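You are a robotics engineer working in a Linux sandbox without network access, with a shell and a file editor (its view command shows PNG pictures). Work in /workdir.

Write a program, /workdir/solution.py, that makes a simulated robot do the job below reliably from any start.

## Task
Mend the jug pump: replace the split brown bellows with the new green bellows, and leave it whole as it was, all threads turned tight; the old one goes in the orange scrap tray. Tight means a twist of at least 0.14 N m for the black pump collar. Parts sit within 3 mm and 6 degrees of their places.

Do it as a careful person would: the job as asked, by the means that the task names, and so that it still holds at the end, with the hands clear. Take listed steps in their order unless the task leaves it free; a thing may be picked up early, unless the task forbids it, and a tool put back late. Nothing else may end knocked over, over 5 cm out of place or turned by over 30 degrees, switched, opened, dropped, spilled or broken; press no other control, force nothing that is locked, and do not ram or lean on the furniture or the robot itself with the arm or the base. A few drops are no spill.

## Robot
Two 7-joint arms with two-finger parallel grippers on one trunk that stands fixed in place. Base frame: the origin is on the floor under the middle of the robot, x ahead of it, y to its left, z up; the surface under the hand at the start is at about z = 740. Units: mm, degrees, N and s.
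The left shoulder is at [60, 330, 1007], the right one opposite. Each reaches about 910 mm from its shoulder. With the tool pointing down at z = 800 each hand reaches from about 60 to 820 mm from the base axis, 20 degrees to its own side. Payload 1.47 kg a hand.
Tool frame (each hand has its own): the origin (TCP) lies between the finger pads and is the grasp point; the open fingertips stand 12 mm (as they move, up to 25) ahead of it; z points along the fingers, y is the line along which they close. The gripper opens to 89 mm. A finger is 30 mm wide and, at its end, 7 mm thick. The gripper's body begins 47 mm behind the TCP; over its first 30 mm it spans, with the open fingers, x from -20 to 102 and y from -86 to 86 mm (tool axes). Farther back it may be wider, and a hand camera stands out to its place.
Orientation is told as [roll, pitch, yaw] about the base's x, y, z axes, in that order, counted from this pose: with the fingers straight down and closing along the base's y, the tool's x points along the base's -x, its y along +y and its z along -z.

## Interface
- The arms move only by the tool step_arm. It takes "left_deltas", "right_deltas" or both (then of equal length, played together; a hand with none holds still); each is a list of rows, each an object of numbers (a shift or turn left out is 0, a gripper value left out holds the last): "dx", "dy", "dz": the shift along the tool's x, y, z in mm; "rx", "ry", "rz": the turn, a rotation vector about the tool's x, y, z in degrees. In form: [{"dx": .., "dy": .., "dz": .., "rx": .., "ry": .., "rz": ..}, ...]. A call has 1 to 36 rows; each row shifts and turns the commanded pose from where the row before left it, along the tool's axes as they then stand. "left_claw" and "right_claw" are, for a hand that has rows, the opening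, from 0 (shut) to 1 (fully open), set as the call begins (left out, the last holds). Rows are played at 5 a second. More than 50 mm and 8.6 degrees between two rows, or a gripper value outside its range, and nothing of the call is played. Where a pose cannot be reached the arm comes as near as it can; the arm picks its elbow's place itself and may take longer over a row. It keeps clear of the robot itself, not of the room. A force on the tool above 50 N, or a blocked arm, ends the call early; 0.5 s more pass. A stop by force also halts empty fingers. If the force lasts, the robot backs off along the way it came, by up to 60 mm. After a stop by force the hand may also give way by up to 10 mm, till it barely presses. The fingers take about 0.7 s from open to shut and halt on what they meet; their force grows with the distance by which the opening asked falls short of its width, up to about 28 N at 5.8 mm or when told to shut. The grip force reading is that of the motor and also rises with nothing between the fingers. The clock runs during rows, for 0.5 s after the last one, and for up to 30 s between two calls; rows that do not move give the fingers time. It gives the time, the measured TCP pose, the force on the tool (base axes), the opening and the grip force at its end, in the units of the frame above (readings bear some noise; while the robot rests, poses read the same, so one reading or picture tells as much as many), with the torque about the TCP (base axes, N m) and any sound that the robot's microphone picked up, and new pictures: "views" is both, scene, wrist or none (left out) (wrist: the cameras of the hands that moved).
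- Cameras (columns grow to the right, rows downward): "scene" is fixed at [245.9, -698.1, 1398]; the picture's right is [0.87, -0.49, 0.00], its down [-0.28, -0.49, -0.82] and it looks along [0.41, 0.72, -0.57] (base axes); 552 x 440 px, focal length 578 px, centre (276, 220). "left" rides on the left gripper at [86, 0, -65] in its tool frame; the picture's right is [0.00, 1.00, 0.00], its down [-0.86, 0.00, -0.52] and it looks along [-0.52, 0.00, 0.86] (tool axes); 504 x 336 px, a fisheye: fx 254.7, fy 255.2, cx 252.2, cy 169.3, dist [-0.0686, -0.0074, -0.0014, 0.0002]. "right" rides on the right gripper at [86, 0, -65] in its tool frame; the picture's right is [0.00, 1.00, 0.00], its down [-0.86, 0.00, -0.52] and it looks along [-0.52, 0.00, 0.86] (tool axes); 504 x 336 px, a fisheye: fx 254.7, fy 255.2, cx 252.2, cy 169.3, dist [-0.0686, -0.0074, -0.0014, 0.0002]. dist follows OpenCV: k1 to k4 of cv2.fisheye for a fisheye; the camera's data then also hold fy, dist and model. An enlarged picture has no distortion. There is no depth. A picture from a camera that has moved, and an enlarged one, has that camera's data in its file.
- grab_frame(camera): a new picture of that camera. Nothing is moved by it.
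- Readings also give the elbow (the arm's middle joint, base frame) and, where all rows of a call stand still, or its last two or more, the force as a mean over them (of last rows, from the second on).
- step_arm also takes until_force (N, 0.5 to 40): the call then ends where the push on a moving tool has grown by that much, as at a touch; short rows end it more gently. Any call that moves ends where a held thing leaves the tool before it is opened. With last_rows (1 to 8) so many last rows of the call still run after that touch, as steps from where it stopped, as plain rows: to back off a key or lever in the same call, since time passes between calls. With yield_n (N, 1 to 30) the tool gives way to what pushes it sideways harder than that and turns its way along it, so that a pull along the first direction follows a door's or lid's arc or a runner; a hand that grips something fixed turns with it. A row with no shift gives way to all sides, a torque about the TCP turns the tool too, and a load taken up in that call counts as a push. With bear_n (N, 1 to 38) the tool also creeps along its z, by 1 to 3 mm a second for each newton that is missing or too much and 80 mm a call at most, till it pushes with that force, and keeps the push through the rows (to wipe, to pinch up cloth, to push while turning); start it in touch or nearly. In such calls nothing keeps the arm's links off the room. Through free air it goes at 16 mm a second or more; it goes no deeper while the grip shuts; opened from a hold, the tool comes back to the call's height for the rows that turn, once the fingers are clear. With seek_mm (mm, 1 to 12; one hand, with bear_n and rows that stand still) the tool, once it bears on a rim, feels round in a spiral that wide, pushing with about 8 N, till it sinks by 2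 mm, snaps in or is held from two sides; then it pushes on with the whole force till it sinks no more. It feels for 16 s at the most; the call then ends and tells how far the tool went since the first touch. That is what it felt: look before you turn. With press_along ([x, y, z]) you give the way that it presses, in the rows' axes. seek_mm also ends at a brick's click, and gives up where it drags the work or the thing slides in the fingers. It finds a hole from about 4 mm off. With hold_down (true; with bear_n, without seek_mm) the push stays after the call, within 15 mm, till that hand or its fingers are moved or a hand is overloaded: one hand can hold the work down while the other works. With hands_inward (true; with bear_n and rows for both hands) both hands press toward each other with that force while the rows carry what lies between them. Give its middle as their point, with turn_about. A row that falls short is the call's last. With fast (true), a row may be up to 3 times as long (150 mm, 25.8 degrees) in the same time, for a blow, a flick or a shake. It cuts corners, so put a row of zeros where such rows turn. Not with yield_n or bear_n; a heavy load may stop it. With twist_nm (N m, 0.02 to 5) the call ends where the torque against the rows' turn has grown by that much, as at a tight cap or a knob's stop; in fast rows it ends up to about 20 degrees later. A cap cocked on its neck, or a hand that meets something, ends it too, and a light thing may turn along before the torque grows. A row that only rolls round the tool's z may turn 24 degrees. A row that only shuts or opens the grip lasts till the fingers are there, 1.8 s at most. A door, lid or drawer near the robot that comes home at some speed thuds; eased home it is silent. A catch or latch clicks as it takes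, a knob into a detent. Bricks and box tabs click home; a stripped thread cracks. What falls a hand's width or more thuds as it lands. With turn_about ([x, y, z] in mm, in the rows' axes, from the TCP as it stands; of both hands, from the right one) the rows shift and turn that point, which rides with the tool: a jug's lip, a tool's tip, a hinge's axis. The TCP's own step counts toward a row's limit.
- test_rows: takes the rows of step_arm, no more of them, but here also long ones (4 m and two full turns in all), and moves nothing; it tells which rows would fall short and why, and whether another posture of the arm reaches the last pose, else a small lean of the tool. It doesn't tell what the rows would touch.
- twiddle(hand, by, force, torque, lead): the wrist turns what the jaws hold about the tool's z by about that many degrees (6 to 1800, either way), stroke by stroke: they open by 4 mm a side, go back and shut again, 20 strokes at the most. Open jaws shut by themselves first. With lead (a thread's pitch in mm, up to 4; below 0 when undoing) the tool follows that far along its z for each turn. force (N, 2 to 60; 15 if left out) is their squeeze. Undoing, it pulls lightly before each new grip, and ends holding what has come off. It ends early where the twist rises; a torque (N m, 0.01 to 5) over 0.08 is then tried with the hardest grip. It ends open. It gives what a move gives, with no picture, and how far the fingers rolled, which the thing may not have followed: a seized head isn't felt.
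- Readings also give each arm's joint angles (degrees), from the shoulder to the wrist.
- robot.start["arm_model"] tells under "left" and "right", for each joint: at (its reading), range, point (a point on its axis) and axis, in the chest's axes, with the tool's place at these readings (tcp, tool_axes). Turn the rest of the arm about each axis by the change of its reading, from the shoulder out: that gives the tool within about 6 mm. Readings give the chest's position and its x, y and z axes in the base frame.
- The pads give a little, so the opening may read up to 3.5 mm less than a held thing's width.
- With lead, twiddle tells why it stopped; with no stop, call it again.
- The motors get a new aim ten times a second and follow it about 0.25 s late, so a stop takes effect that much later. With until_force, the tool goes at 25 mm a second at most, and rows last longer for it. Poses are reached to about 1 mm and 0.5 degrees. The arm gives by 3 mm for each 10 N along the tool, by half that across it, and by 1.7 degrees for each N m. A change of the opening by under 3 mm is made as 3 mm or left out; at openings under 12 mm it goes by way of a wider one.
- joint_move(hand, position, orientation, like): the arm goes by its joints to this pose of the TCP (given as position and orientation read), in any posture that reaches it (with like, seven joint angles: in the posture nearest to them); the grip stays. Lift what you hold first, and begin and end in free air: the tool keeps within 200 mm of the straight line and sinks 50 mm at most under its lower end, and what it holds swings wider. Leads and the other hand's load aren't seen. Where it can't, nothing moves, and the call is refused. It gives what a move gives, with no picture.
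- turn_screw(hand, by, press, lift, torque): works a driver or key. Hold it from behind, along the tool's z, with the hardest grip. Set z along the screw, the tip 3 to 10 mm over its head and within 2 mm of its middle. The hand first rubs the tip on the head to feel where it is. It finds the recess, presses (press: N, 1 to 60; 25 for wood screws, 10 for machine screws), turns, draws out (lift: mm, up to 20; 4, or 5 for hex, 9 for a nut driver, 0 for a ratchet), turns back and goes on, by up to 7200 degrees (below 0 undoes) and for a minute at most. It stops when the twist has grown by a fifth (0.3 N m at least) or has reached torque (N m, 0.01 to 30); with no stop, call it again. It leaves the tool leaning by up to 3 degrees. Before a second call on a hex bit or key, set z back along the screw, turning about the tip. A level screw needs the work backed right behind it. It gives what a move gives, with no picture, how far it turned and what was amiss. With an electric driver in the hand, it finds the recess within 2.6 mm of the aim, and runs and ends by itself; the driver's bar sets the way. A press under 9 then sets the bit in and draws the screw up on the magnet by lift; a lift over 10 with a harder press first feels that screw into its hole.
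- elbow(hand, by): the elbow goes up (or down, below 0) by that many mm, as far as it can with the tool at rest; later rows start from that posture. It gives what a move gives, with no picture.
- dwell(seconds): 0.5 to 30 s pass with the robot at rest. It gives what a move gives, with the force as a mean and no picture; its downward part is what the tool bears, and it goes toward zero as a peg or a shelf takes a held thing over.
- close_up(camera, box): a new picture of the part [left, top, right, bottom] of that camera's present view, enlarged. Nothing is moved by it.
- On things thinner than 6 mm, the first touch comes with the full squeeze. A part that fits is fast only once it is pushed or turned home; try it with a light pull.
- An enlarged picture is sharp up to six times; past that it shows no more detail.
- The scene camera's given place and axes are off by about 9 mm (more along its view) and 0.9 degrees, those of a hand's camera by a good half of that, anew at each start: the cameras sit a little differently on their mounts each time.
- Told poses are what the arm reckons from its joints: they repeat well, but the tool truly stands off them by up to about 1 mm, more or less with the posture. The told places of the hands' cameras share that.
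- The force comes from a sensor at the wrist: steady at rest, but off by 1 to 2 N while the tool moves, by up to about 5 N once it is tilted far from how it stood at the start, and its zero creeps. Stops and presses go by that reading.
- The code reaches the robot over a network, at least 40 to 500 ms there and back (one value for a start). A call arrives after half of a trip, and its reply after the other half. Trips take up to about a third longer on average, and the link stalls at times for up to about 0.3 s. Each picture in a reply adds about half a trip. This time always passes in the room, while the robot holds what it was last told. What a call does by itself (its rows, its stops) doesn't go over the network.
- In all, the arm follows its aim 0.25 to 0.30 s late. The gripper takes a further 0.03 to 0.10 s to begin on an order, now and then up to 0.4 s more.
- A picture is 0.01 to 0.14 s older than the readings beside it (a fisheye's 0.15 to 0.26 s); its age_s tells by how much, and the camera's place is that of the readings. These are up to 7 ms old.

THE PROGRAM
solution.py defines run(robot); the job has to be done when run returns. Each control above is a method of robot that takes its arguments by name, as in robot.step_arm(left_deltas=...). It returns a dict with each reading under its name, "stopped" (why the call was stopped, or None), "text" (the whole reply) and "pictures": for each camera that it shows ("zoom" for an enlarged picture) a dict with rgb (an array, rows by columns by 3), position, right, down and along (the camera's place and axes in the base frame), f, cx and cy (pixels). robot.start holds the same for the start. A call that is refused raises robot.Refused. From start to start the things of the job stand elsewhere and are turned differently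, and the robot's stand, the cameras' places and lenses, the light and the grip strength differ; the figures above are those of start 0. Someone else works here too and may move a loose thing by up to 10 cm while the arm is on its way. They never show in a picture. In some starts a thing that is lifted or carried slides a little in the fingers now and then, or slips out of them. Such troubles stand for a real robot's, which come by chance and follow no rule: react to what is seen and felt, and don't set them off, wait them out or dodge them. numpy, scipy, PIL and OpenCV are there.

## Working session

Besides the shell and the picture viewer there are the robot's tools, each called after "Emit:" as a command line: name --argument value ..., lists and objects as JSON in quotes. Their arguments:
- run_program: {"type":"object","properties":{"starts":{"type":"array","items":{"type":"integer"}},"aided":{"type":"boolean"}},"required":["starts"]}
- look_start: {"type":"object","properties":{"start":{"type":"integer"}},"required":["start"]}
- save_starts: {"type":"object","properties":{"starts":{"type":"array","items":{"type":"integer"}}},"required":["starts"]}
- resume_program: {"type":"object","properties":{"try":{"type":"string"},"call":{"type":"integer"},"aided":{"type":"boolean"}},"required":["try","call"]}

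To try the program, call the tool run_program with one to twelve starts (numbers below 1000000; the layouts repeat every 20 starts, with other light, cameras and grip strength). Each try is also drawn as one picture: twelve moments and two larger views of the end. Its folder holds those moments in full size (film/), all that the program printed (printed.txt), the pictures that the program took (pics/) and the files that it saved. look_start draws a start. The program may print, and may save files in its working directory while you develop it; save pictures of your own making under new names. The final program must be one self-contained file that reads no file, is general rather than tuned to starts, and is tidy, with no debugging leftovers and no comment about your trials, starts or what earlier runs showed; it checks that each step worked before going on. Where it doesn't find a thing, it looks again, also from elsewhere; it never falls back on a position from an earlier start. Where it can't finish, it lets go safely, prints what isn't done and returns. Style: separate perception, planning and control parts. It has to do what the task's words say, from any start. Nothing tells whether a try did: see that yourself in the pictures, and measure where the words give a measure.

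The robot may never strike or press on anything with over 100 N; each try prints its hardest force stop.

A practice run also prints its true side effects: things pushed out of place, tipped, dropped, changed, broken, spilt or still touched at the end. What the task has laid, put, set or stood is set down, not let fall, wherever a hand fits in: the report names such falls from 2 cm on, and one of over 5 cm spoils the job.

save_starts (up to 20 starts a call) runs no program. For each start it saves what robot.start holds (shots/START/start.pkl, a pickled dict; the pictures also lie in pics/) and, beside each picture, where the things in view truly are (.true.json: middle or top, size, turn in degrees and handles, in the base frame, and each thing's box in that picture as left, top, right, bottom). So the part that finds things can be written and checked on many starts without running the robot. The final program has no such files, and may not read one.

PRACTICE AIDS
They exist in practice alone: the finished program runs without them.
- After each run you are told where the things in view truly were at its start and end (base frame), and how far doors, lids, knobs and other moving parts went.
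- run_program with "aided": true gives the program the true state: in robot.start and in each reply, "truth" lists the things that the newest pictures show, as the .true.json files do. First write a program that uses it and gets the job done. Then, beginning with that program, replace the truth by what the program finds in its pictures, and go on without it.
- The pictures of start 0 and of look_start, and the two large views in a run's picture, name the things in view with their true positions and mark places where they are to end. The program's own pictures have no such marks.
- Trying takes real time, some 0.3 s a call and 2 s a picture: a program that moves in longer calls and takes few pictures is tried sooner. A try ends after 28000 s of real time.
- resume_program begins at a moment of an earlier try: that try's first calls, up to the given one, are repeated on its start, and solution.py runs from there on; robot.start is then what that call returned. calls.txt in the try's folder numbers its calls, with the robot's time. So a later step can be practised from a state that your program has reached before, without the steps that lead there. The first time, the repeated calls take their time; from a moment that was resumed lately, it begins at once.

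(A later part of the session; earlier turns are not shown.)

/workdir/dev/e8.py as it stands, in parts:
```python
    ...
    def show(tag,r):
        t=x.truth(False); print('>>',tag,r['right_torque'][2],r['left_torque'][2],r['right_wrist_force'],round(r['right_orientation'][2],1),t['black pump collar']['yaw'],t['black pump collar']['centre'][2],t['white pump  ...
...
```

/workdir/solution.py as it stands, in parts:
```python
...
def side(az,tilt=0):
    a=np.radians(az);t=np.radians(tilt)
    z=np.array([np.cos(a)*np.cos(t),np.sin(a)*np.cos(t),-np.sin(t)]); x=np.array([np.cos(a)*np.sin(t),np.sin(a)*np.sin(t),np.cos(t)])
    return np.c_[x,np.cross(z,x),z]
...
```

```bash
cd /workdir
mkdir -p dev/src; cd dev/src; cat > 00_head.py <<'E'
"""Mend the jug pump: swap its split bellows for the new one and screw it shut again.

One hand holds the pump's body while the other unscrews the collar. The collar and
the head are laid on the board, the old bellows goes in the tray, the new one in the
pump, and the head and the collar go back. Lengths are in mm, angles in degrees.

The file has four parts: geometry, perception, planning and control.
"""
from dataclasses import dataclass, field
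from typing import NamedTuple

import cv2
import numpy as np
from scipy.optimize import least_squares
from scipy.spatial.transform import Rotation

# ======================================================================================
# Geometry, and what is known of the things
# ======================================================================================

UP = np.array([0.0, 0.0, 1.0])
TOOL_DOWN = np.diag([-1.0, 1.0, -1.0])


def heading(angle):
    return np.array([np.cos(np.radians(angle)), np.sin(np.radians(angle)), 0.0])


def bearing(vector):
    return float(np.degrees(np.arctan2(vector[1], vector[0])))


def wrap(angle):
    return (angle + 180.0) % 360.0 - 180.0


def unit(vector):
    return vector / np.maximum(np.linalg.norm(vector, axis=-1, keepdims=True), 1e-9)


def at_height(point, z):
    return np.array([point[0], point[1], z], float)


def apart(a, b):
    """The distance between two points as seen from above."""
    return float(np.hypot(a[0] - b[0], a[1] - b[1]))


def spin(vector):
    """The matrix of a rotation vector."""
    return Rotation.from_rotvec(vector, degrees=True).as_matrix()


def spin_of(matrix):
    return Rotation.from_matrix(matrix).as_rotvec(degrees=True)


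class Pose(NamedTuple):
    """A tool pose whose fingers close along a level line.

    At no lean the fingers point down and the camera stands out toward `side`; a lean
    of 90 makes them point toward `side`, with the camera on top.
    """
    point: np.ndarray
    side: float
    lean: float = 0.0

    @property
    def axes(self):
        cos, sin = np.cos(np.radians(self.lean)), np.sin(np.radians(self.lean))
        x, z = heading(self.side) * cos + UP * sin, heading(self.side) * sin - UP * cos
        return np.column_stack([x, np.cross(z, x), z])

    def shifted(self, by):
        return self._replace(point=self.point + by)

    def raised_to(self, z):
        return self._replace(point=at_height(self.point, z))

    def toward(self, other, share):
        return Pose(*(a + (b - a) * share for a, b in zip(self, other)))


class Part(NamedTuple):
    """A round part of the pump."""
    name: str
    colour: str
    profile: tuple      # (height, radius) pairs of its outline, from the foot up
    width: float        # where the fingers take it
    grip: float         # the TCP's height over its foot when they do
    seat: float         # its foot's height over the pump's foot when it is fitted

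    @property
    def height(self):
        return self.profile[-1][0]

    @property
    def radius(self):
        return max(radius for _, radius in self.profile)


BELLOWS_PROFILE = ((0, 17.5), (1.5, 19), (62, 19), (64, 17))
COLLAR = Part("collar", "black", ((0, 29), (20, 29)), 57.5, 23.5, 103)
HEAD = Part("head", "blue", ((0, 24.5), (2, 24.5), (2.01, 22.5), (34, 22.5), (40, 18)), 45, 30, 115)
OLD = Part("old bellows", "brown", BELLOWS_PROFILE, 38, 66.5, 75)
NEW = Part("new bellows", "green", BELLOWS_PROFILE, 38, 66.5, 75)

BODY_HEIGHT, BODY_WIDTH, BODY_RADIUS = 115.0, 56.0, 34.0
PUMP_HEIGHT = HEAD.seat + HEAD.height
SPOUT_REACH, SPOUT_HEIGHT = 86.0, 82.0
THREAD_PITCH, THREAD_TURNS = 3.0, 2.0
TRAY_SIZE, TRAY_FLOOR = np.array([100.0, 120.0, 30.0]), 4.0
BOARD_SIZE = np.array([280.0, 440.0, 8.0])
TABLE_Z = 740.0
BOARD_Z = TABLE_Z + BOARD_SIZE[2]


class Placed(NamedTuple):
    """Where a round part is: the middle of its foot, and its axis from foot to top."""
    foot: np.ndarray
    axis: np.ndarray = UP

    @property
    def tilt(self):
        return float(np.degrees(np.arccos(np.clip(self.axis[2], -1.0, 1.0))))

    def middle(self, part):
        return self.foot + self.axis * part.height / 2


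class Flat(NamedTuple):
    """Where a level thing is: the middle of its foot, and the way that it faces."""
    foot: np.ndarray
    facing: float

    @property
    def axes(self):
        return np.column_stack([heading(self.facing), heading(self.facing + 90), UP])

    def local(self, points):
        return (points - self.foot) @ self.axes


@dataclass
class Layout:
    """What is believed to be where. The pump faces the way of its spout."""
    board: Flat = None
    tray: Flat = None
    pump: Flat = None
    loose: dict = field(default_factory=dict)

    def seat(self, part):
        return self.pump.foot + UP * part.seat

    def ground(self, point):
        """The height of whatever a thing at this place would stand on."""
        for flat, size, z in ((self.tray, TRAY_SIZE, BOARD_Z + TRAY_FLOOR),
                              (self.board, BOARD_SIZE, BOARD_Z)):
            if flat and np.all(np.abs(flat.local(point)[:2]) < size[:2] / 2):
                return z
        return TABLE_Z


class Unfinished(Exception):
    """A step can't be brought to its end."""

E
cat > 30_planning.py <<'E'

# ======================================================================================
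# Planning
# ======================================================================================

FULL_OPENING = 89.0
HOLD_HEIGHT, HOLD_LEAN, HOLD_SETBACK = 64.0, 86.0, 4.0
HOLD_STANDOFF = 35.0
STROKE = 90.0


def fingertip_lead(opening):
    """How far the fingertips stand ahead of the TCP."""
    return float(np.interp(opening, (0, 38, 57, 76, 89), (25, 24, 21.5, 17, 12)))


class Arm:
    """One arm's kinematics, and its bulk as a set of balls (x, y, z, radius)."""

    HAND_BALLS = np.array([
        (0, -28, -72, 26), (0, 0, -72, 26), (0, 28, -72, 26), (0, -18, -105, 34), (0, 18, -105, 34),
        (0, 0, -150, 42), (0, 0, -200, 45), (0, 0, -245, 48),
        (-42, 0, -88, 16), (-42, 0, -106, 16), (60, 0, -103, 10), (93, 0, -78, 21)], float)
    HOLDING_POSTURES = ((17, 58, 52, 138, -136, 123, 152), (71, 56, -51, 137, 134, 121, -154))

    def __init__(self, start, name):
        model = start["arm_model"][name]
        chest, origin = np.array(start["chest axes"]).T, np.array(start["chest position"])
        self.name = name
        self.mirror = 1.0 if name == "left" else -1.0
        self.zero = np.array(model["at"])
        self.low, self.high = np.array(model["range"]).T
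        self.pivots = np.array(model["point"]) @ chest.T + origin
        self.axes = unit(np.array(model["axis"]) @ chest.T)
        self.tcp = chest @ model["tcp"] + origin
        self.tool = chest @ np.array(model["tool_axes"]).T
        self.shoulder = self.pivots[0]
        self.rest = at_height(self.shoulder + heading(10 * self.mirror) * 330, 1130)

    def forward(self, joints):
        """The TCP, the tool's axes, and a point and the axis of each joint."""
        turns = spin(self.axes * (joints - self.zero)[:, None])
        turn, shift, pivots, axes = np.eye(3), np.zeros(3), [], []
        for pivot, axis, own in zip(self.pivots, self.axes, turns):
            pivots.append(turn @ pivot + shift)
            axes.append(turn @ axis)
            shift = shift + turn @ (pivot - own @ pivot)
            turn = turn @ own
        return turn @ self.tcp + shift, turn @ self.tool, np.array(pivots), np.array(axes)

    def inverse(self, pose, seed):
        """Joint angles near the seed, and away from their ends, for a pose; or None."""
        joints, wanted = np.array(seed, float), pose.axes
        middle, half = (self.high + self.low) / 2, (self.high - self.low) / 2
        for count in range(40):
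            point, axes, pivots, joint_axes = self.forward(joints)
            error = np.r_[(pose.point - point) / 300, np.radians(spin_of(wanted @ axes.T))]
            if count > 5 and np.abs(error).max() < 1e-3:
                return joints
            jacobian = np.r_[np.cross(joint_axes, point - pivots).T / 300, joint_axes.T]
            solver = jacobian.T @ np.linalg.inv(jacobian @ jacobian.T + 1e-4 * np.eye(6))
            step = solver @ error
            if count < 5:
                step -= (np.eye(7) - solver @ jacobian) @ (0.3 * ((joints - middle) / half) ** 5)
            step *= min(1.0, 0.4 / max(np.abs(step).max(), 1e-9))
            joints = np.clip(joints + np.degrees(step), self.low, self.high)
        return None

    def slack(self, joints):
        return float(np.minimum(joints - self.low, self.high - joints).min())

    def outward(self, point):
        return bearing(point - self.shoulder)

    def wound(self, pose):
        """The same pose, with its side counted as the wrist has to turn to get there."""
        outward = self.outward(pose.point)
        return pose._replace(side=outward + wrap(pose.side - outward))

    def posture(self, pose):
        """The elbow-up posture for a pose with the fingers more or less down; or None."""
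        outward = self.outward(pose.point)
        return self.inverse(pose, (-self.mirror * outward, 15, 0, 100, 0, 75,
                                   self.mirror * (pose.side - outward)))

    def hand_balls(self, point, axes, opening):
        gap, lead = opening / 2, fingertip_lead(opening)
        finger = [(x, gap + 5, z, 6) for x in (-9, 9) for z in (lead - 6, lead - 20, lead - 34)]
        finger += [(0, gap + 18, lead - 45, 13), (0, gap + 28, -48, 13)]
        balls = np.vstack([finger, np.array(finger) * (1, -1, 1, 1), self.HAND_BALLS])
        return np.c_[balls[:, :3] @ axes.T + point, balls[:, 3]]

    def column_balls(self):
        return np.array([(*at_height(self.shoulder, z), 65.0) for z in (790, 860, 930, 1000)])

    def balls(self, joints, opening):
        """The hand's balls, and those of the links between shoulder and hand."""
        point, axes, pivots, joint_axes = self.forward(joints)
        shoulder, elbow, wrist = pivots[0], pivots[3], pivots[4]
        bend = wrist + joint_axes[4] * ((elbow - wrist) @ joint_axes[4])
        links = np.vstack([np.linspace(shoulder, elbow, 6)[1:], np.linspace(bend, wrist, 8)])
        return self.hand_balls(point, axes, opening), np.c_[links, np.full(len(links), 52.0)]


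def rod_gap(balls, foot, axis, radius, length):
    along = (balls[:, :3] - foot) @ axis
    across = np.linalg.norm(balls[:, :3] - foot - along[:, None] * axis, axis=1)
    return block_gap(balls, np.c_[across - radius, np.abs(along - length / 2) - length / 2])


def box_gap(balls, middle, axes, size):
    return block_gap(balls, np.abs((balls[:, :3] - middle) @ axes) - size / 2)


def block_gap(balls, beyond):
    """The least gap of the balls to a solid, from how far they lie beyond its faces."""
    distance = np.linalg.norm(np.maximum(beyond, 0), axis=1) + np.minimum(beyond.max(axis=1), 0)
    return float((distance - balls[:, 3]).min())


def balls_gap(a, b):
    distance = np.linalg.norm(a[:, None, :3] - b[None, :, :3], axis=2)
    return float((distance - a[:, None, 3] - b[None, :, 3]).min())


class Hold(NamedTuple):
    """A way for one hand to hold the pump from the side."""
    holder: str
    side: float
    high: np.ndarray    # the posture above it, from which the hand comes down


class Planner:
    """Chooses hands, wrist turns and places so that the arms keep clear of everything."""

    ROOMY = 30.0
    LEAFLET_LEAN, LEAFLET_SIZE = 25.0, np.array([200.0, 900.0, 310.0])

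    def __init__(self, arms, layout):
        self.arms, self.layout = arms, layout

    def other(self, name):
        return "right" if name == "left" else "left"

    # ---- room ----

    def room(self, balls, ignore=()):
        """The least gap between these balls and the things on the table."""
        layout, gaps = self.layout, [np.inf]
        if layout.board:
            axes = layout.board.axes @ spin((0, self.LEAFLET_LEAN, 0))
            edge = layout.board.foot + layout.board.axes[:, 0] * (BOARD_SIZE[0] / 2 + 15)
            middle = edge + axes @ (self.LEAFLET_SIZE * (0.5, 0, 0.5))
            gaps.append(box_gap(balls, middle, axes, self.LEAFLET_SIZE))
        if layout.tray and "tray" not in ignore:
            middle = layout.tray.foot + UP * TRAY_SIZE[2] / 2
            gaps.append(box_gap(balls, middle, layout.tray.axes, TRAY_SIZE))
        if layout.pump and "pump" not in ignore:
            pump = layout.pump
            gaps.append(rod_gap(balls, pump.foot, UP, BODY_RADIUS - 3, PUMP_HEIGHT))
            size = np.array([SPOUT_REACH + 8, 16, SPOUT_HEIGHT])
            gaps.append(box_gap(balls, pump.foot + pump.axes @ (size * (0.5, 0, 0.5)), pump.axes, size))
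        for part, placed in layout.loose.items():
            if part not in ignore:
                gaps.append(rod_gap(balls, placed.foot, placed.axis, part.radius, part.height))
        return min(gaps)

    def resting_balls(self, name):
        arm = self.arms[name]
        joints = arm.posture(Pose(arm.rest, arm.outward(arm.rest)))
        return np.vstack(arm.balls(joints, FULL_OPENING) + (arm.column_balls(),))

    def arm_room(self, name, joints, opening, others, ignore=()):
        """The least gap of an arm in a posture: to things, the table, itself and the other arm."""
        arm = self.arms[name]
        hand, links = arm.balls(joints, opening)
        both = np.vstack([hand, links])
        return min(self.room(both, ignore),
                   balls_gap(both, others) - 10,
                   balls_gap(np.vstack([hand, links[-3:]]), arm.column_balls()) - 10,
                   float((links[:, 2] - links[:, 3]).min()) - BOARD_Z)

    def pose_room(self, name, pose, opening, others, ignore=()):
        """As arm_room, for a pose; far below zero where it is out of reach."""
        arm = self.arms[name]
        joints = arm.posture(pose)
        if joints is None or arm.slack(joints) < 12 or joints[3] < 35:
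            return -np.inf
        return self.arm_room(name, joints, opening, others, ignore)

    # ---- hands that work from above ----

    def best_pose(self, name, point, opening, others, ignore=(), near=None):
        """The wrist turn with the most room at a point: (room, pose)."""
        arm = self.arms[name]
        best = (-np.inf, -np.inf, None)
        for turn in range(-140, 141, 20):
            pose = Pose(point, arm.outward(point) + turn)
            room = min(self.pose_room(name, pose, opening, others, ignore),
                       self.pose_room(name, pose.shifted(UP * 100), opening, others, ignore))
            score = min(room, self.ROOMY) - (0 if near is None else abs(pose.side - near) / 40)
            if score > best[0]:
                best = (score, room, pose)
        return best[1:]

    def hands_for(self, *points):
        """The hands, first the one that has less far to reach."""
        return sorted(self.arms, key=lambda name: max(apart(self.arms[name].shoulder, p) for p in points))

    def free_spot(self, name, part, others, start):
        """A place on the board where a part can be set down and taken up again."""
        board, spots = self.layout.board, []
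        inner = BOARD_SIZE[:2] / 2 - part.radius - 15
        for x in np.linspace(-inner[0], inner[0], 9):
            for y in np.linspace(-inner[1], inner[1], 15):
                spot = at_height(board.foot + board.axes @ (x, y, 0), BOARD_Z)
                gap = self.room(np.array([(*(spot + UP * 15), part.radius)]), (part,))
                behind = apart(spot, self.layout.pump.foot - heading(self.layout.pump.facing) * 110)
                reach = apart(spot, self.arms[name].shoulder)
                score = min(gap, 70) - max(0, 130 - behind) - max(0, reach - 560) / 2 - apart(spot, start) / 12
                spots.append((score, gap, spot))
        best = (-np.inf, None)
        for score, gap, spot in sorted(spots, key=lambda entry: -entry[0])[:40]:
            if score < best[0]:
                break
            room, _ = self.best_pose(name, spot + UP * part.grip, FULL_OPENING, others, (part,))
            score -= 4 * max(0, self.ROOMY - 5 - room)
            if score > best[0] and gap > 10:
                best = (score, spot)
        if best[1] is None:
            raise Unfinished(f"there is no room to set the {part.name} down")
        return best[1]

    # ---- the hand that holds the pump ----

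    def hold_pose(self, side, setback=HOLD_SETBACK, height=HOLD_HEIGHT):
        return Pose(self.layout.pump.foot + UP * height - heading(side) * setback, side, HOLD_LEAN)

    def swing(self, name, high):
        """The postures on the way between an arm's rest and a high holding posture."""
        arm = self.arms[name]
        rest = arm.posture(Pose(arm.rest, arm.outward(arm.rest) + arm.mirror * np.clip(high[6], -140, 140)))
        return np.linspace(rest, high, int(np.abs(high - rest).max() / 25) + 2)

    def holds(self):
        """The ways to hold the pump, the best first."""
        pump, found = self.layout.pump, []
        for name, arm in self.arms.items():
            others = self.resting_balls(self.other(name))
            for off_spout in range(-45, 46, 9):
                for seed in arm.HOLDING_POSTURES:
                    rated = self.rate_hold(name, pump.facing + off_spout, seed, others)
                    if rated:
                        found.append((rated[0] - abs(off_spout) / 10 - max(0, abs(off_spout) - 36), rated[1]))
        return [hold for _, hold in sorted(found, key=lambda entry: -entry[0])]

    def rate_hold(self, name, side, seed, others):
        arm, worker = self.arms[name], self.other(name)
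        poses = [self.hold_pose(side)] + [self.hold_pose(side, HOLD_STANDOFF, height)
                                          for height in (HOLD_HEIGHT, 190, 330)]
        postures = []
        for pose in poses:
            seed = arm.inverse(pose, seed)
            if seed is None:
                return None
            postures.append(seed)
        elbow = arm.forward(postures[0])[2][3]
        slack = min(arm.slack(joints) for joints in postures)
        if slack < 5 or elbow[2] < arm.shoulder[2]:
            return None
        room = min(self.arm_room(name, joints, FULL_OPENING, others, ("pump",)) for joints in postures)
        if room < 0:
            return None
        swing = min(self.arm_room(name, joints, FULL_OPENING, others)
                    for joints in self.swing(name, postures[-1]))
        links = np.vstack([arm.balls(postures[0], BODY_WIDTH)[1], arm.column_balls()])
        top = self.arms[worker].wound(Pose(self.layout.seat(COLLAR) + UP * COLLAR.grip, side))
        work = min(self.pose_room(worker, top._replace(side=top.side + turn).shifted(UP * lift),
                                  FULL_OPENING, links, ("pump",))
                   for turn in (-STROKE / 2, STROKE / 2) for lift in (0, 100))
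        if min(swing, work) < 0:
            return None
        score = min(room, 25) + min(slack, 18) * 1.5 + min(swing, 40) / 2 + min(work, 40) / 2
        return score, Hold(name, side, postures[-1])

E
cd ..; cat > tplan.py <<'E'
import pickle,json,time,sys
exec(open('src/00_head.py').read()+open('src/30_planning.py').read())
np.set_printoptions(precision=0,suppress=True,linewidth=170)
def lay(s):
    T={}
    for c in ['scene','left','right']:
        for t in json.load(open(f'../shots/{s}/pics/000_{c}.true.json'))['things']:
            if 'centre' in t: T[t['name']]=t
    L=Layout(); b=T['teal drying board']; L.board=Flat(at_height(b['centre'],740),b['yaw']+90)
    t=T.get('orange scrap tray',dict(centre=[520,-150],yaw=-90)); L.tray=Flat(at_height(t['centre'],748),t['yaw'])
    L.pump=Flat(at_height(T['blue pump head']['centre'],748),T['white pump body']['yaw']+90)
    L.loose[NEW]=Placed(at_height(T['new green bellows']['centre'],748)); return L
if __name__=='__main__':
  for s in range(20):
    st=pickle.load(open(f'../shots/{s}/start.pkl','rb')); L=lay(s)
    P=Planner({n:Arm(st,n) for n in ('left','right')},L); t=time.time(); H=P.holds()
    if not H: print(s,'NONE'); continue
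    h=H[0]; A=P.arms[h.holder]; q=h.high
    for z in (190,64): q=A.inverse(P.hold_pose(h.side,4,z),q)
    oth=np.vstack(A.balls(q,56)+(A.column_balls(),)); w=P.other(h.holder)
    sp=P.free_spot(w,COLLAR,oth,L.pump.foot); room=P.best_pose(w,sp+UP*23,89,oth)[0]
    print(s,len(H),h.holder,round(h.side),round(L.pump.facing),q,round(P.arm_room(h.holder,q,89,P.resting_balls(w),('pump',))),round(A.slack(q)),L.pump.foot[:2],sp[:2],round(room),round(time.time()-t,1))
E
python3 tplan.py
```

```text
0 9 left 11 -7 [  23.   59.   40.  104. -132.   98.  142.] 28 33 [583. -64.] [ 455. -290.] 70 0.5
1 6 right 7 -11 [  23.   52.   53.  140. -131.  116.  154.] 76 21 [366.  48.] [369. 189.] 31 0.5
2 9 left -7 2 [  15.   49.   51.  144. -137.  111.  154.] 74 21 [409. -18.] [ 297. -184.] 35 1.1
3 9 left -2 34 [  21.   52.   51.  136. -130.  114.  153.] 41 22 [404. -41.] [546. -44.] 34 0.5
4 13 right -26 -35 [  35.   63.   44.   99. -112.  118.  146.] 92 29 [473.  68.] [533. 172.] 26 0.5
5 5 left -12 -21 [  19.   50.   54.  148. -136.  116.  156.] 98 19 [354. -28.] [ 297. -154.] 25 0.6
6 6 right 7 25 [  22.   51.   52.  139. -132.  114.  154.] 96 21 [382.  50.] [389. 185.] 36 0.6
7 5 right 19 28 [  15.   46.   51.  153. -145.  111.  156.] 55 19 [357.  21.] [340. 136.] 24 0.6
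8 11 left 4 31 [  28.   56.   49.  123. -125.  114.  150.] 45 25 [420. -78.] [ 353. -259.] 31 1.3
9 5 left -4 14 [  41.   59.   50.  118. -123.  116.  149.] 62 26 [ 332. -150.] [477. -58.] 33 0.8
10 14 left 2 2 [  -3.   49.   47.  137. -149.  101.  149.] 26 26 [542.  59.] [ 402. -181.] 59 0.6
11 7 right 22 40 [  15.   47.   47.  140. -153.   99.  150.] 25 22 [415.  88.] [328. 200.] 27 0.6Traceback (most recent call last):
  File "/workdir/dev/tplan.py", line 20, in <module>
    oth=np.vstack(A.balls(q,56)+(A.column_balls(),)); w=P.other(h.holder)
                  ~~~~~~~^^^^^^
  File "<string>", line 265, in balls
  File "<string>", line 209, in forward
TypeError: unsupported operand type(s) for -: 'NoneType' and 'float'
```

```bash
cd /workdir/dev; cat > tcol.py <<'E'
from tplan import *
def proj(c,P):
    d=P-c['position'];x,y,z=d@c['right'],d@c['down'],d@c['along'];r=np.hypot(x,y);t=np.arctan2(r,z);k=c['dist'];t=t*(1+k[0]*t**2+k[1]*t**4+k[2]*t**6+k[3]*t**8)
    return int(c['cx']+c['f']*t*x/r),int(c['cy']+c['fy']*t*y/r)
S={}
for s in range(20):
    st=pickle.load(open(f'../shots/{s}/start.pkl','rb')); L=lay(s)
    for h in ('left','right'):
        c=st['pictures'][h]; hsv=cv2.cvtColor(c['rgb'].astype('f4')/255,cv2.COLOR_RGB2HSV)
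        for n,P in dict(blue=L.pump.foot+UP*140,green=L.loose[NEW].foot+UP*45,orange=L.tray.foot+UP*10,white=L.pump.foot+UP*30+unit(at_height(c['position']-L.pump.foot,0))*30,teal=L.board.foot+L.board.axes@(-100,150*(1 if h=='left' else -1),8),table=L.board.foot+L.board.axes@(-165,100*(1 if h=='left' else -1),0)).items():
            u,v=proj(c,P)
            if 2<u<500 and 2<v<333: S.setdefault(n,[]).append(np.median(hsv[v-1:v+2,u-1:u+2].reshape(-1,3),0)*[1,100,255])
        S.setdefault('finger',[]).append(np.median(hsv[245:255,135:145].reshape(-1,3),0)*[1,100,255])
for n,v in S.items(): print(n,len(v),*np.percentile(v,[0,10,50,90,100],axis=0).T)
E
python3 tcol.py; cat ../runs/009_start2/pics/*zoom.json | head -c 700; python3 - <<'E'
import cv2,numpy as np
for n,pts in (('a9',[(250,250),(250,190),(240,100),(440,215),(420,250)]),('b2',[(240,400),(240,300),(245,182),(200,230)]),('a5',[(250,150),(130,240),(250,120),(250,180)])):
    im=cv2.imread(f'/workdir/runs/009_start2/{n}.png'); h=cv2.cvtColor(im.astype('f4')/255,cv2.COLOR_BGR2HSV)*[1,100,255]
    print(n,im.shape,[h[v,u].round().tolist() for u,v in pts])
E
```

```text
blue 40 [215. 216. 218. 220. 222.] [26. 48. 64. 68. 72.] [ 56. 142. 166. 188. 222.]
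green 40 [116. 122. 129. 136. 142.] [27. 37. 40. 47. 49.] [ 91. 123. 155. 189. 206.]
orange 40 [ 19.  21.  22.  24. 175.] [32. 66. 70. 73. 75.] [120. 190. 216. 247. 255.]
white 40 [ 22.  37.  88. 213. 315.] [ 0.  3.  7. 14. 19.] [132. 140. 158. 191. 218.]
teal 38 [ 37. 166. 174. 183. 184.] [ 7. 31. 34. 38. 40.] [ 99. 113. 129. 152. 194.]
table 29 [ 11.  27.  60. 237. 340.] [ 1.  2.  4.  8. 14.] [117. 131. 156. 183. 202.]
finger 40 [  0.  20.  40. 227. 300.] [ 3.  4.  8. 13. 17.] [23. 27. 35. 51. 56.]
{"position": [219.2, -785.7, 1089.5], "right": [0.9641, -0.2654, 0.0], "down": [-0.0691, -0.2511, -0.9655], "along": [0.2562, 0.9309, -0.2604], "f": 2557.7, "cx": 342.2, "cy": 294.8, "age_s": 0.097}{"position": [382.6, -204.1, 895.4], "right": [-0.8664, -0.4994, 0.0022], "down": [-0.4274, 0.7437, 0.514], "along": [-0.2584, 0.4444, -0.8578], "f": 612.6, "cx": 257.0, "cy": 237.3, "age_s": 0.212}{"position": [219.2, -785.7, 1089.5], "right": [0.9641, -0.2654, 0.0], "down": [-0.0691, -0.2511, -0.9655], "along": [0.2562, 0.9309, -0.2604], "f": 2557.7, "cx": 342.2, "cy": 294.8, "age_s": 0.105}{"position": [494.3, -18.4, 1015.1], "right": [-0.0036, -1.0, -0.0029], "down": [-0.856, 0.0015, 0.517], "a9 (504, 504, 3) [[35.0, 57.0, 174.0], [35.0, 55.0, 141.0], [31.0, 14.0, 193.0], [30.0, 10.0, 83.0], [167.0, 24.0, 94.0]]
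b2 (504, 504, 3) [[33.0, 53.0, 137.0], [33.0, 56.0, 156.0], [7.0, 64.0, 76.0], [34.0, 58.0, 146.0]]
a5 (504, 504, 3) [[12.0, 6.0, 79.0], [345.0, 5.0, 73.0], [137.0, 16.0, 43.0], [169.0, 28.0, 75.0]]
```

```bash
cd /workdir/dev/src; cat > 20_perception.py <<'E'

# ======================================================================================
# Perception
# ======================================================================================

COLOURS = {     # ranges of hue, saturation and value, once the colour cast is taken out
    "blue": ((203, 240), (0.40, 1.0), (0.08, 9.0)),
    "green": ((95, 152), (0.25, 1.0), (0.10, 9.0)),
    "teal": ((157, 195), (0.20, 0.7), (0.15, 9.0)),
    "orange": ((8, 28), (0.52, 1.0), (0.25, 9.0)),
    "brown": ((28, 50), (0.33, 0.8), (0.12, 9.0)),
    "black": ((0, 360), (0.0, 0.24), (0.0, 0.40)),
    "white": ((0, 360), (0.0, 0.19), (0.36, 9.0)),
}
BODY_PROFILE = ((0, 34), (35, 34), (47, 28), (102, 28), (102.01, 24.5), (BODY_HEIGHT, 24.5))


def colour_mask(rgb, colour):
    hsv = cv2.cvtColor(np.ascontiguousarray(rgb, np.float32), cv2.COLOR_RGB2HSV)
    inside = np.ones(hsv.shape[:2], bool)
    for channel, (low, high) in enumerate(COLOURS[colour]):
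        inside &= (hsv[..., channel] >= low) & (hsv[..., channel] <= high)
    return inside


def colour_gains(rgb):
    """Gains that make the greys of a picture neutral and equally bright in any light."""
    pixels = rgb.reshape(-1, 3).astype(float)
    top = pixels.max(axis=1)
    grey = pixels[(top > 70) & (top < 250) & (top - pixels.min(axis=1) < 0.25 * top)]
    return 0.62 / np.median(grey, axis=0) if len(grey) > 500 else np.full(3, 1 / 255)


class View:
    """A hand camera's picture. The mount (a shift and a turn in tool axes) corrects its pose."""

    def __init__(self, picture, tool_axes, mount, gains):
        self.picture, self.tool_axes, self.mount = picture, tool_axes, mount
        self.focal = np.array([picture["f"], picture.get("fy", picture["f"])])
        self.centre = np.array([picture["cx"], picture["cy"]])
        self.dist = picture["dist"] if picture.get("model") == "fisheye" else None
        self.told_axes = np.column_stack([picture["right"], picture["down"], picture["along"]])
        if "rgb" in picture:
            self.rgb = cv2.GaussianBlur((picture["rgb"] * gains).astype(np.float32), (0, 0), 0.7)
            self.size = np.array(self.rgb.shape[1::-1])

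    def frame(self, mount=None):
        mount = self.mount if mount is None else mount
        return (self.picture["position"] + self.tool_axes @ mount[:3],
                spin(self.tool_axes @ mount[3:]) @ self.told_axes)

    @property
    def position(self):
        return self.frame()[0]

    def bend(self, angle):
        return angle * np.polyval([*self.dist[::-1], 1.0], angle ** 2)

    def project(self, points, mount=None):
        position, axes = self.frame(mount)
        local = (np.atleast_2d(points) - position) @ axes
        if self.dist is None:
            return self.centre + self.focal * local[:, :2] / np.maximum(local[:, 2:], 1.0)
        angle = np.arctan2(np.linalg.norm(local[:, :2], axis=1), local[:, 2])
        return self.centre + self.focal * unit(local[:, :2]) * self.bend(np.minimum(angle, 1.5))[:, None]

    def on_level(self, pixels, z):
        """The points at a height that these pixels show."""
        flat = (np.atleast_2d(pixels) - self.centre) / self.focal
        rays = np.c_[flat, np.ones(len(flat))]
        if self.dist is not None:
            angles = np.linspace(0, 1.5, 300)
            angle = np.interp(np.linalg.norm(flat, axis=1), self.bend(angles), angles)
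            rays = np.c_[unit(flat) * np.sin(angle)[:, None], np.cos(angle)]
        position, axes = self.frame()
        rays = rays @ axes.T
        return position + rays * ((z - position[2]) / np.minimum(rays[:, 2], -0.05))[:, None]

    def scale(self, point):
        """Pixels to a mm at a point."""
        return self.focal[0] / np.linalg.norm(point - self.position)

    def shows(self, pixels, border=3):
        return np.all((pixels > border) & (pixels < self.size - 1 - border), axis=-1)

    def sample(self, pixels):
        pixels = pixels.astype(np.float32)
        return cv2.remap(self.rgb, pixels[..., 0], pixels[..., 1], cv2.INTER_LINEAR,
                         borderMode=cv2.BORDER_REPLICATE)

    def blobs(self, colour, least=25):
        """The outlines of the patches of a colour, the largest first."""
        mask = cv2.morphologyEx(colour_mask(self.rgb, colour).astype(np.uint8), cv2.MORPH_OPEN, np.ones((2, 2)))
        outlines = cv2.findContours(mask, cv2.RETR_EXTERNAL, cv2.CHAIN_APPROX_NONE)[0]
        outlines = sorted((o for o in outlines if cv2.contourArea(o) >= least), key=cv2.contourArea)
        return [outline[:, 0].astype(np.float32) for outline in outlines[::-1]]


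class Solid(NamedTuple):
    """A solid of revolution round the z axis; with no colour it only hides others."""
    profile: np.ndarray
    colour: str = None

    def rim(self, eye):
        """Points of its outline as seen from the eye, with the outline's tangents and normals."""
        profile = np.vstack([(self.profile[0, 0], 0), self.profile, (self.profile[-1, 0], 0)])
        edges = np.diff(profile, axis=0)
        normals = unit(np.c_[-edges[:, 1], edges[:, 0]])     # as (along the axis, outward)
        around = np.linspace(0, 2 * np.pi, 72, endpoint=False)
        radial = np.c_[np.cos(around), np.sin(around), np.zeros(len(around))]
        found = []
        for (height, radius), before, after in zip(self.profile, normals, normals[1:]):
            points = radial * radius + UP * height
            sides = [radial * normal[1] + UP * normal[0] for normal in (before, after)]
            faces = [np.sum(side * (eye - points), axis=1) > 0 for side in sides]
            found.append(np.c_[points, np.cross(UP, radial), sides[0] + sides[1]][faces[0] != faces[1]])
        for (height, radius), edge, normal in zip(profile, edges, normals):
            cos = (radius - normal[0] / max(normal[1], 1e-6) * (eye[2] - height)) / max(np.hypot(*eye[:2]), 1e-6)
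            if abs(cos) < 1 and edge[0] > 3:
                for sign in (-1, 1):
                    out = heading(bearing(eye) + sign * np.degrees(np.arccos(cos)))
                    run, outward = UP * edge[0] + out * edge[1], out * normal[1] + UP * normal[0]
                    found.append([np.r_[out * radius + UP * height + run * share, unit(run), outward]
                                  for share in np.arange(1.25, edge[0], 2.5) / edge[0]])
        return np.vstack(found)

    def crossed(self, points, eye, reach):
        """Whether the lines of sight to the points pass through it, within a reach about them."""
        line = points[:, None] + unit(eye - points)[:, None] * np.arange(*reach, 1.5)[:, None]
        radius = np.interp(line[..., 2], *self.profile.T, left=0, right=0)
        return np.any(np.hypot(line[..., 0], line[..., 1]) < radius - 0.3, axis=1)


def solid_of(part, lift=0.0, seen=True):
    return Solid(np.array(part.profile, float) + (lift, 0), part.colour if seen else None)


def pump_solids(fitted, seen):
    """The pump with the parts that are fitted; `seen` tells whose outlines count."""
    body = Solid(np.array(BODY_PROFILE, float), "white" if "body" in seen else None)
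    return [body] + [solid_of(part, part.seat, part in seen) for part in fitted]


def axes_along(axis):
    across = unit(np.cross(axis, (1.0, 0, 0) if abs(axis[0]) < 0.8 else (0, 1.0, 0)))
    return np.column_stack([across, np.cross(axis, across), axis])


def find_edges(view, solids, foot, axes, reach, hidden=None):
    """Matches the solids' outline with the picture's colour edges, within a reach in mm.

    Gives the outline's points (in the solids' axes), their normals in the picture, the
    edges' pixels, and how many points were looked for.
    """
    eye = (view.position - foot) @ axes
    matches, tried = [np.zeros((0, 7))], 0
    for solid in (solid for solid in solids if solid.colour):
        rim = solid.rim(eye)
        for other in solids:
            behind = -120 if other.colour == solid.colour else 0
            rim = rim[~other.crossed(rim[:, :3], eye, (behind, 150))]
        points = rim[:, :3] @ axes.T + foot
        keep = view.shows(view.project(points), 5) & (True if hidden is None else ~hidden(points))
        rim, points = rim[keep], points[keep]
        if not len(rim):
            continue
        pixels = view.project(points)
        normals = unit(view.project(points + rim[:, 3:6] @ axes.T) - pixels)[:, ::-1] * (1, -1)
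        outward = view.project(points + rim[:, 6:] @ axes.T) - pixels
        normals *= np.sign(np.sum(normals * outward, axis=1))[:, None]
        offset, found = edge_offsets(view, solid.colour, pixels, normals, reach * view.scale(points.mean(axis=0)))
        matches.append(np.c_[rim[:, :3], normals, pixels + normals * offset[:, None]][found])
        tried += len(rim)
    matches = np.vstack(matches)
    return matches[:, :3], matches[:, 3:5], matches[:, 5:], tried


def edge_offsets(view, colour, pixels, normals, reach):
    """How far along each normal the colour ends, and whether it does within the reach."""
    reach = max(reach, 2.0)
    steps = np.arange(-np.ceil(reach) - 7, np.ceil(reach) + 7.1, 0.5)
    strips = view.sample(pixels[:, None] + normals[:, None] * steps[:, None])
    inside = colour_mask(strips, colour).astype(np.float32)
    contrast = cv2.filter2D(inside, -1, np.array([[1.0] * 5 + [0] + [-1.0] * 5]) / 5)
    merit = np.where((contrast > 0.7) & (np.abs(steps) <= reach + 1), contrast - np.abs(steps) / (4 * reach), -9)
    rough = merit.argmax(axis=1)
    slope = np.linalg.norm(np.gradient(strips, axis=1), axis=2)
    slope = np.where(np.abs(steps - steps[rough][:, None]) <= 3, slope, 0)
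    weight = np.maximum(slope - 0.6 * slope.max(axis=1, keepdims=True), 1e-9 * slope)
    offset = weight @ steps / np.maximum(weight.sum(axis=1), 1e-12)
    return offset, (merit.max(axis=1) > -9) & (slope.max(axis=1) > 0.008)


class Fit(NamedTuple):
    placed: Placed
    support: float      # the share of the outline that lies on a matching edge
    mount: np.ndarray


MOUNT_SLACK = np.array([4.0, 4.0, 4.0, 0.5, 0.5, 0.5])
STANDING, LYING = (50, 50, 0.1, 0.02, 0.02, 0.02), (50, 50, 2, 3, 3, 50)


def fit_outline(views, solids, guess, slack=STANDING, reaches=(12, 6, 3, 1.5), slack_axes=np.eye(3),
                hidden=None, calibrate=False):
    """Moves solids from a guess till their outline lies on the edges in the views.

    The slack tells how far they may be expected to shift and turn. With `calibrate`,
    the camera's mount is found as well.
    """
    start = axes_along(guess.axis)
    middle = UP * np.vstack([solid.profile for solid in solids if solid.colour])[:, 0].mean()
    slack = np.r_[slack, MOUNT_SLACK] if calibrate else np.array(slack, float)
    state = np.r_[np.zeros(6), views[0].mount] if calibrate else np.zeros(6)

    def unpack(values):
        axes = spin(slack_axes @ values[3:6]) @ start
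        foot = guess.foot + slack_axes @ values[:3] + (start - axes) @ middle
        return foot, axes, values[6:] if calibrate else views[0].mount

    def misses(values):
        foot, axes, mount = unpack(values)
        return np.concatenate([
            np.sum((view.project(points @ axes.T + foot, mount) - edges) * normals, axis=1) / view.scale(foot + axes @ middle)
            for view, (points, normals, edges, _) in zip(views, matches)])

    def residuals(values, spread):
        miss = misses(values) / spread
        return np.r_[np.sign(miss) * np.sqrt(np.log1p(miss ** 2)) * spread / 0.6, values / slack]

    for reach in reaches:
        foot, axes, mount = unpack(state)
        for view in views:
            view.mount = mount
        matches = [find_edges(view, solids, foot, axes, reach, hidden) for view in views]
        if sum(len(match[0]) for match in matches) < 12:
            return Fit(guess, 0.0, mount)
        state = least_squares(residuals, state, x_scale=slack, max_nfev=15, args=(reach / 4,)).x
    foot, axes, mount = unpack(state)
    close = max(0.7, 0.9 / min(view.scale(foot) for view in views))
    support = np.sum(np.abs(misses(state)) < close) / max(sum(match[3] for match in matches), 40)
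    return Fit(Placed(foot, axes[:, 2]), float(support), mount)


def flat_from(points, size, z):
    """The rectangle of a known size round these points, facing ahead; None if they don't fit."""
    middle, sides, angle = cv2.minAreaRect(points[:, :2].astype(np.float32))
    if np.any(np.abs(np.sort(sides) - size[:2]) > 0.22 * size[:2]):
        return None
    facing = angle if sides[0] < sides[1] else angle + 90
    return Flat(at_height(middle, z), (facing + 90) % 180 - 90)


def find_board(views):
    points = [view.on_level(outline, BOARD_Z) for view in views for outline in view.blobs("teal", 600)]
    for chosen in [points] + [[one] for one in points] if points else []:
        board = flat_from(np.vstack(chosen), BOARD_SIZE, TABLE_Z)
        if board:
            return board
    return None


def in_work_area(board, point):
    x, y, _ = board.local(point)
    return -BOARD_SIZE[0] / 2 - 120 < x < BOARD_SIZE[0] / 2 + 50 and abs(y) < BOARD_SIZE[1] / 2 + 150


def find_tray(view, board):
    for outline in view.blobs("orange", 300):
        tray = flat_from(view.on_level(outline, BOARD_Z + TRAY_SIZE[2] - 4), TRAY_SIZE, BOARD_Z)
        if tray and in_work_area(board, tray.foot):
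            return tray
    return None


def blob_places(view, colour, height, area, layout):
    """Where patches of a colour and of about this area lie, at a height over the ground."""
    for outline in view.blobs(colour)[:8]:
        hull = cv2.convexHull(view.on_level(outline, BOARD_Z + height)[:, :2].astype(np.float32))
        moments = cv2.moments(hull)
        if 0.35 * area < moments["m00"] < 3.5 * area:
            point = np.array([moments["m10"], moments["m01"], 0.0]) / moments["m00"]
            if in_work_area(layout.board, point):
                spread = np.arctan2(2 * moments["mu11"], moments["mu20"] - moments["mu02"]) / 2
                yield at_height(point, layout.ground(point)), np.degrees(spread)


def find_pump(view, fitted, layout):
    """The pump anywhere in a view, by the colour of its topmost part, or of its body."""
    top = fitted[-1] if fitted and COLLAR not in fitted else HEAD if fitted else None
    colour, height, area = (top.colour, top.seat + top.height - 14, 1700) if top else ("white", 60, 7000)
    solids = pump_solids(fitted, ("body", *fitted))
    fits = [fit_outline([view], solids, Placed(at_height(point, BOARD_Z)), (50, 50, 2, 0.02, 0.02, 0.02), (20, 12, 6, 3))
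            for point, _ in blob_places(view, colour, height, area, layout)]
    return max((fit for fit in fits if fit.support > 0.4), key=lambda fit: fit.support, default=None)


def find_spout(views, foot, fitted):
    """The way that the spout points, and how clearly it is seen."""
    ways = np.arange(0.0, 360.0, 2.0)
    line = np.array([(40, 0, 70), (48, 0, 72), (56, 0, 74), (64, 0, 76), (72, 0, 77)], float)
    nozzle = np.array([(SPOUT_REACH, 0, 55)], float)
    turns = spin(ways[:, None] * UP)
    total = np.zeros(len(ways))
    for view in views:
        def share(points, colour):
            points = np.einsum("wij,pj->wpi", turns, points).reshape(-1, 3)
            pixels = view.project(points + foot)
            seen = view.shows(pixels)
            for solid in pump_solids(fitted, ()):
                seen &= ~solid.crossed(points, view.position - foot, (0, 200))
            match = colour_mask(view.sample(pixels[None]), colour)[0]
            return (match & seen).reshape(len(ways), -1).mean(axis=1)
        beside = np.minimum(share(line + (0, 13, 0), "white"), share(line - (0, 13, 0), "white"))
        total += share(line, "white") - beside + share(nozzle, "blue")
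    total = sum(np.roll(total, shift) for shift in range(-3, 4)) / 7
    return wrap(ways[total.argmax()]), float(total.max())


def find_part(view, part, layout):
    """A loose part anywhere in a view, standing or lying: the best fit, or None."""
    fits, solids = [], [solid_of(part)]
    for point, spread in blob_places(view, part.colour, part.height / 2, 2 * part.radius * max(part.height, 40), layout):
        fits.append(fit_outline([view], solids, Placed(point), (50, 50, 2, 0.02, 0.02, 0.02)))
        if fits[-1].support > 0.85:
            continue
        middle = view.on_level(view.project(point + UP * part.height / 2), point[2] + part.radius)[0]
        for way in spread + np.arange(0, 360, 45):
            guess = Placed(middle - heading(way) * part.height / 2, heading(way))
            fit = fit_outline([view], solids, guess, LYING)
            fits.append(fit._replace(support=fit.support - 0.08))
    return max((fit for fit in fits if fit.support > 0.45), key=lambda fit: fit.support, default=None)


def find_held(view, part, point, axes, guess):
    """A part between the fingers, which let it slide and rock only along their faces."""
    def behind_fingers(points):
        local, eye = (points - point) @ axes, (view.position - point) @ axes
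        share = (part.width / 2 - 1.5) / np.maximum(np.abs(local[:, 1]), 1e-6)
        near = np.abs(local[:, 1]) > part.width / 2 - 2.5
        cross = eye + (local - eye) * np.minimum(share, 1)[:, None]
        return near & (np.abs(cross[:, 0]) < 17) & (cross[:, 2] < 27)

    return fit_outline([view], [solid_of(part)], guess, (6, 1, 6, 0.3, 6, 0.02), (8, 5, 3, 1.5), axes, behind_fingers)

E
cd ..; cat > tper.py <<'E'
import pickle,json,time,sys
exec(''.join(open(f'/workdir/dev/src/{n}.py').read() for n in ('00_head','20_perception','30_planning')))
np.set_printoptions(precision=1,suppress=True,linewidth=170)
def tool(r,h): return Rotation.from_euler('xyz',r[h+'_orientation'],degrees=True).as_matrix()@TOOL_DOWN
def draw(view,solids,placed,im=None,reach=3):
    if im is None: im=np.ascontiguousarray(np.clip(view.rgb*255,0,255).astype('u1')[...,::-1])
    ax=axes_along(placed.axis); eye=(view.position-placed.foot)@ax
    for s in solids:
        if s.colour:
            for p in view.project(s.rim(eye)[:,:3]@ax.T+placed.foot): cv2.circle(im,tuple(int(round(v)) for v in np.clip(p,-9,999)),0,(0,0,255),-1)
    for p in find_edges(view,solids,placed.foot,ax,reach)[2]: cv2.circle(im,tuple(int(round(v)) for v in p),0,(0,255,255),-1)
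    return im
if __name__=='__main__':
  for s in range(20):
    st=pickle.load(open(f'../shots/{s}/start.pkl','rb')); T={}
    for c in ['scene','left','right']:
        for t in json.load(open(f'../shots/{s}/pics/000_{c}.true.json'))['things']:
            if 'centre' in t: T[t['name'].split()[-1]]=np.array(t['centre'][:2])
    V=[View(st['pictures'][h],tool(st,h),np.zeros(6),colour_gains(st['pictures'][h]['rgb'])) for h in ('left','right')]
    L=Layout(); L.board=find_board(V); t=time.time(); o=[s,L.board and (L.board.foot[:2]-T['board']).round()]
    for v in V:
        tr=find_tray(v,L.board); p=find_pump(v,(OLD,HEAD,COLLAR),L); g=find_part(v,NEW,L)
        o+=['|',tr and (tr.foot[:2]-T.get('tray',0)).round(), p and '%s %.2f'%((p.placed.foot[:2]-T['head']).round(),p.support), g and '%s %.2f %d'%((g.placed.middle(NEW)[:2]-T['bellows']).round(),g.support,g.placed.tilt)]
    print(*o,round(time.time()-t,1))
E
python3 tper.py
```

```text
0 [ 3. -1.] | None [-4.  2.] 0.88 [3. 2.] 0.87 0 | [-3. -5.] [ 2. -7.] 0.68 [12.  3.] 0.86 94 0.8
1 [-3.  4.] | [-1.  7.] [ 1. -7.] 0.76 [-1. -4.] 0.72 0 | [-2.  1.] [-6. -1.] 0.78 [-4.  4.] 0.91 0 0.9
2 [-10.   2.] | [-4. 19.] [-4.  2.] 0.80 [-2.  3.] 0.82 0 | [-8. -3.] [-11.  -3.] 0.76 [-12.  -2.] 0.82 0 1.2
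3 [-4.  2.] | [ 1. 11.] [3. 2.] 0.80 [-0.  3.] 0.65 0 | [-10.  -1.] [-6. -3.] 0.78 [-9. -7.] 0.94 0 0.9
4 [3. 1.] | [ 1. 12.] [4. 2.] 0.80 [ 3. 10.] 0.74 89 | [-3. -7.] [ 3. -7.] 0.77 [ 3. -9.] 0.82 86 1.3
5 [2. 5.] | [-2. 14.] [-2.  2.] 0.73 [-1.  2.] 0.79 0 | [6. 2.] [11.  4.] 0.70 [18.  9.] 0.81 86 1.3
6 [-5.  1.] | [-6.  7.] [ 1. -6.] 0.78 [-2. -4.] 0.79 0 | [-5. -0.] [-5. -1.] 0.74 [-3. -1.] 0.78 0 1.2
7 [6. 0.] | [ 6. -3.] [-2.  1.] 0.80 [7. 4.] 0.58 0 | [-2. -1.] [ 0. -1.] 0.76 [4. 1.] 0.93 0 0.9
8 [-4. -3.] | [-3.  4.] [-3. -5.] 0.76 [-4. -3.] 0.67 0 | [-4. -3.] [ 1. -2.] 0.73 [3. 4.] 0.74 84 1.3
9 [-1. -3.] | [2. 7.] [ 1. -7.] 0.81 [ 5. -5.] 0.68 0 | [-1. -3.] [-2. -4.] 0.76 [-1. -3.] 0.69 0 1.3
10 [1. 3.] | [-2. 11.] [1. 3.] 0.76 [-1.  4.] 0.80 0 | [-0. -1.] [ 4. -2.] 0.67 [ 3. -4.] 0.78 0 1.3
11 [1. 3.] | [-6.  8.] [-3. -1.] 0.76 [-3. -0.] 0.95 0 | [2. 3.] [4. 2.] 0.76 [-0. -2.] 0.94 0 0.4
12 [3. 8.] | [ 4. 12.] [6. 2.] 0.68 [7. 1.] 0.99 0 | [-1.  5.] [-3.  3.] 0.74 [-4.  2.] 0.87 0 0.4
13 [-3.  3.] | [568.  16.] [-5.  4.] 0.79 [-3. -0.] 0.72 0 | [577.   8.] [ 1. -1.] 0.76 [ 3. -2.] 0.74 0 1.2
14 [0. 2.] | [-1. -3.] [-6. -4.] 0.67 [-3. -2.] 0.81 0 | [1. 9.] [1. 9.] 0.75 [2. 9.] 0.74 0 1.1
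15 [5. 2.] | [5. 4.] [ 4. -4.] 0.76 [ 5. -2.] 0.92 0 | [5. 2.] [5. 1.] 0.75 [ 7. 10.] 0.84 84 0.9
16 [-0.  1.] | [ 2. -2.] [-1. -4.] 0.77 [ 0. -4.] 0.68 0 | [-4.  3.] [-3.  3.] 0.81 [-3.  5.] 0.75 0 1.3
17 [  3. -11.] | [ 2. -8.] [ -4. -14.] 0.81 [  1. -16.] 0.76 0 | [ 6. -8.] [10. -8.] 0.75 [  9. -11.] 0.87 0 1.0
18 [-2. -3.] | [-10.   7.] [-8. -1.] 0.77 [-9.  2.] 0.91 0 | [ 5. -8.] [ 3. -8.] 0.81 [ 6. -2.] 0.86 0 0.3
19 [-5. -2.] | [-3.  3.] [-5. -5.] 0.81 [-5. -4.] 0.92 0 | [-6. -6.] [-3. -3.] 0.75 [-4. -6.] 0.97 0 0.4
```

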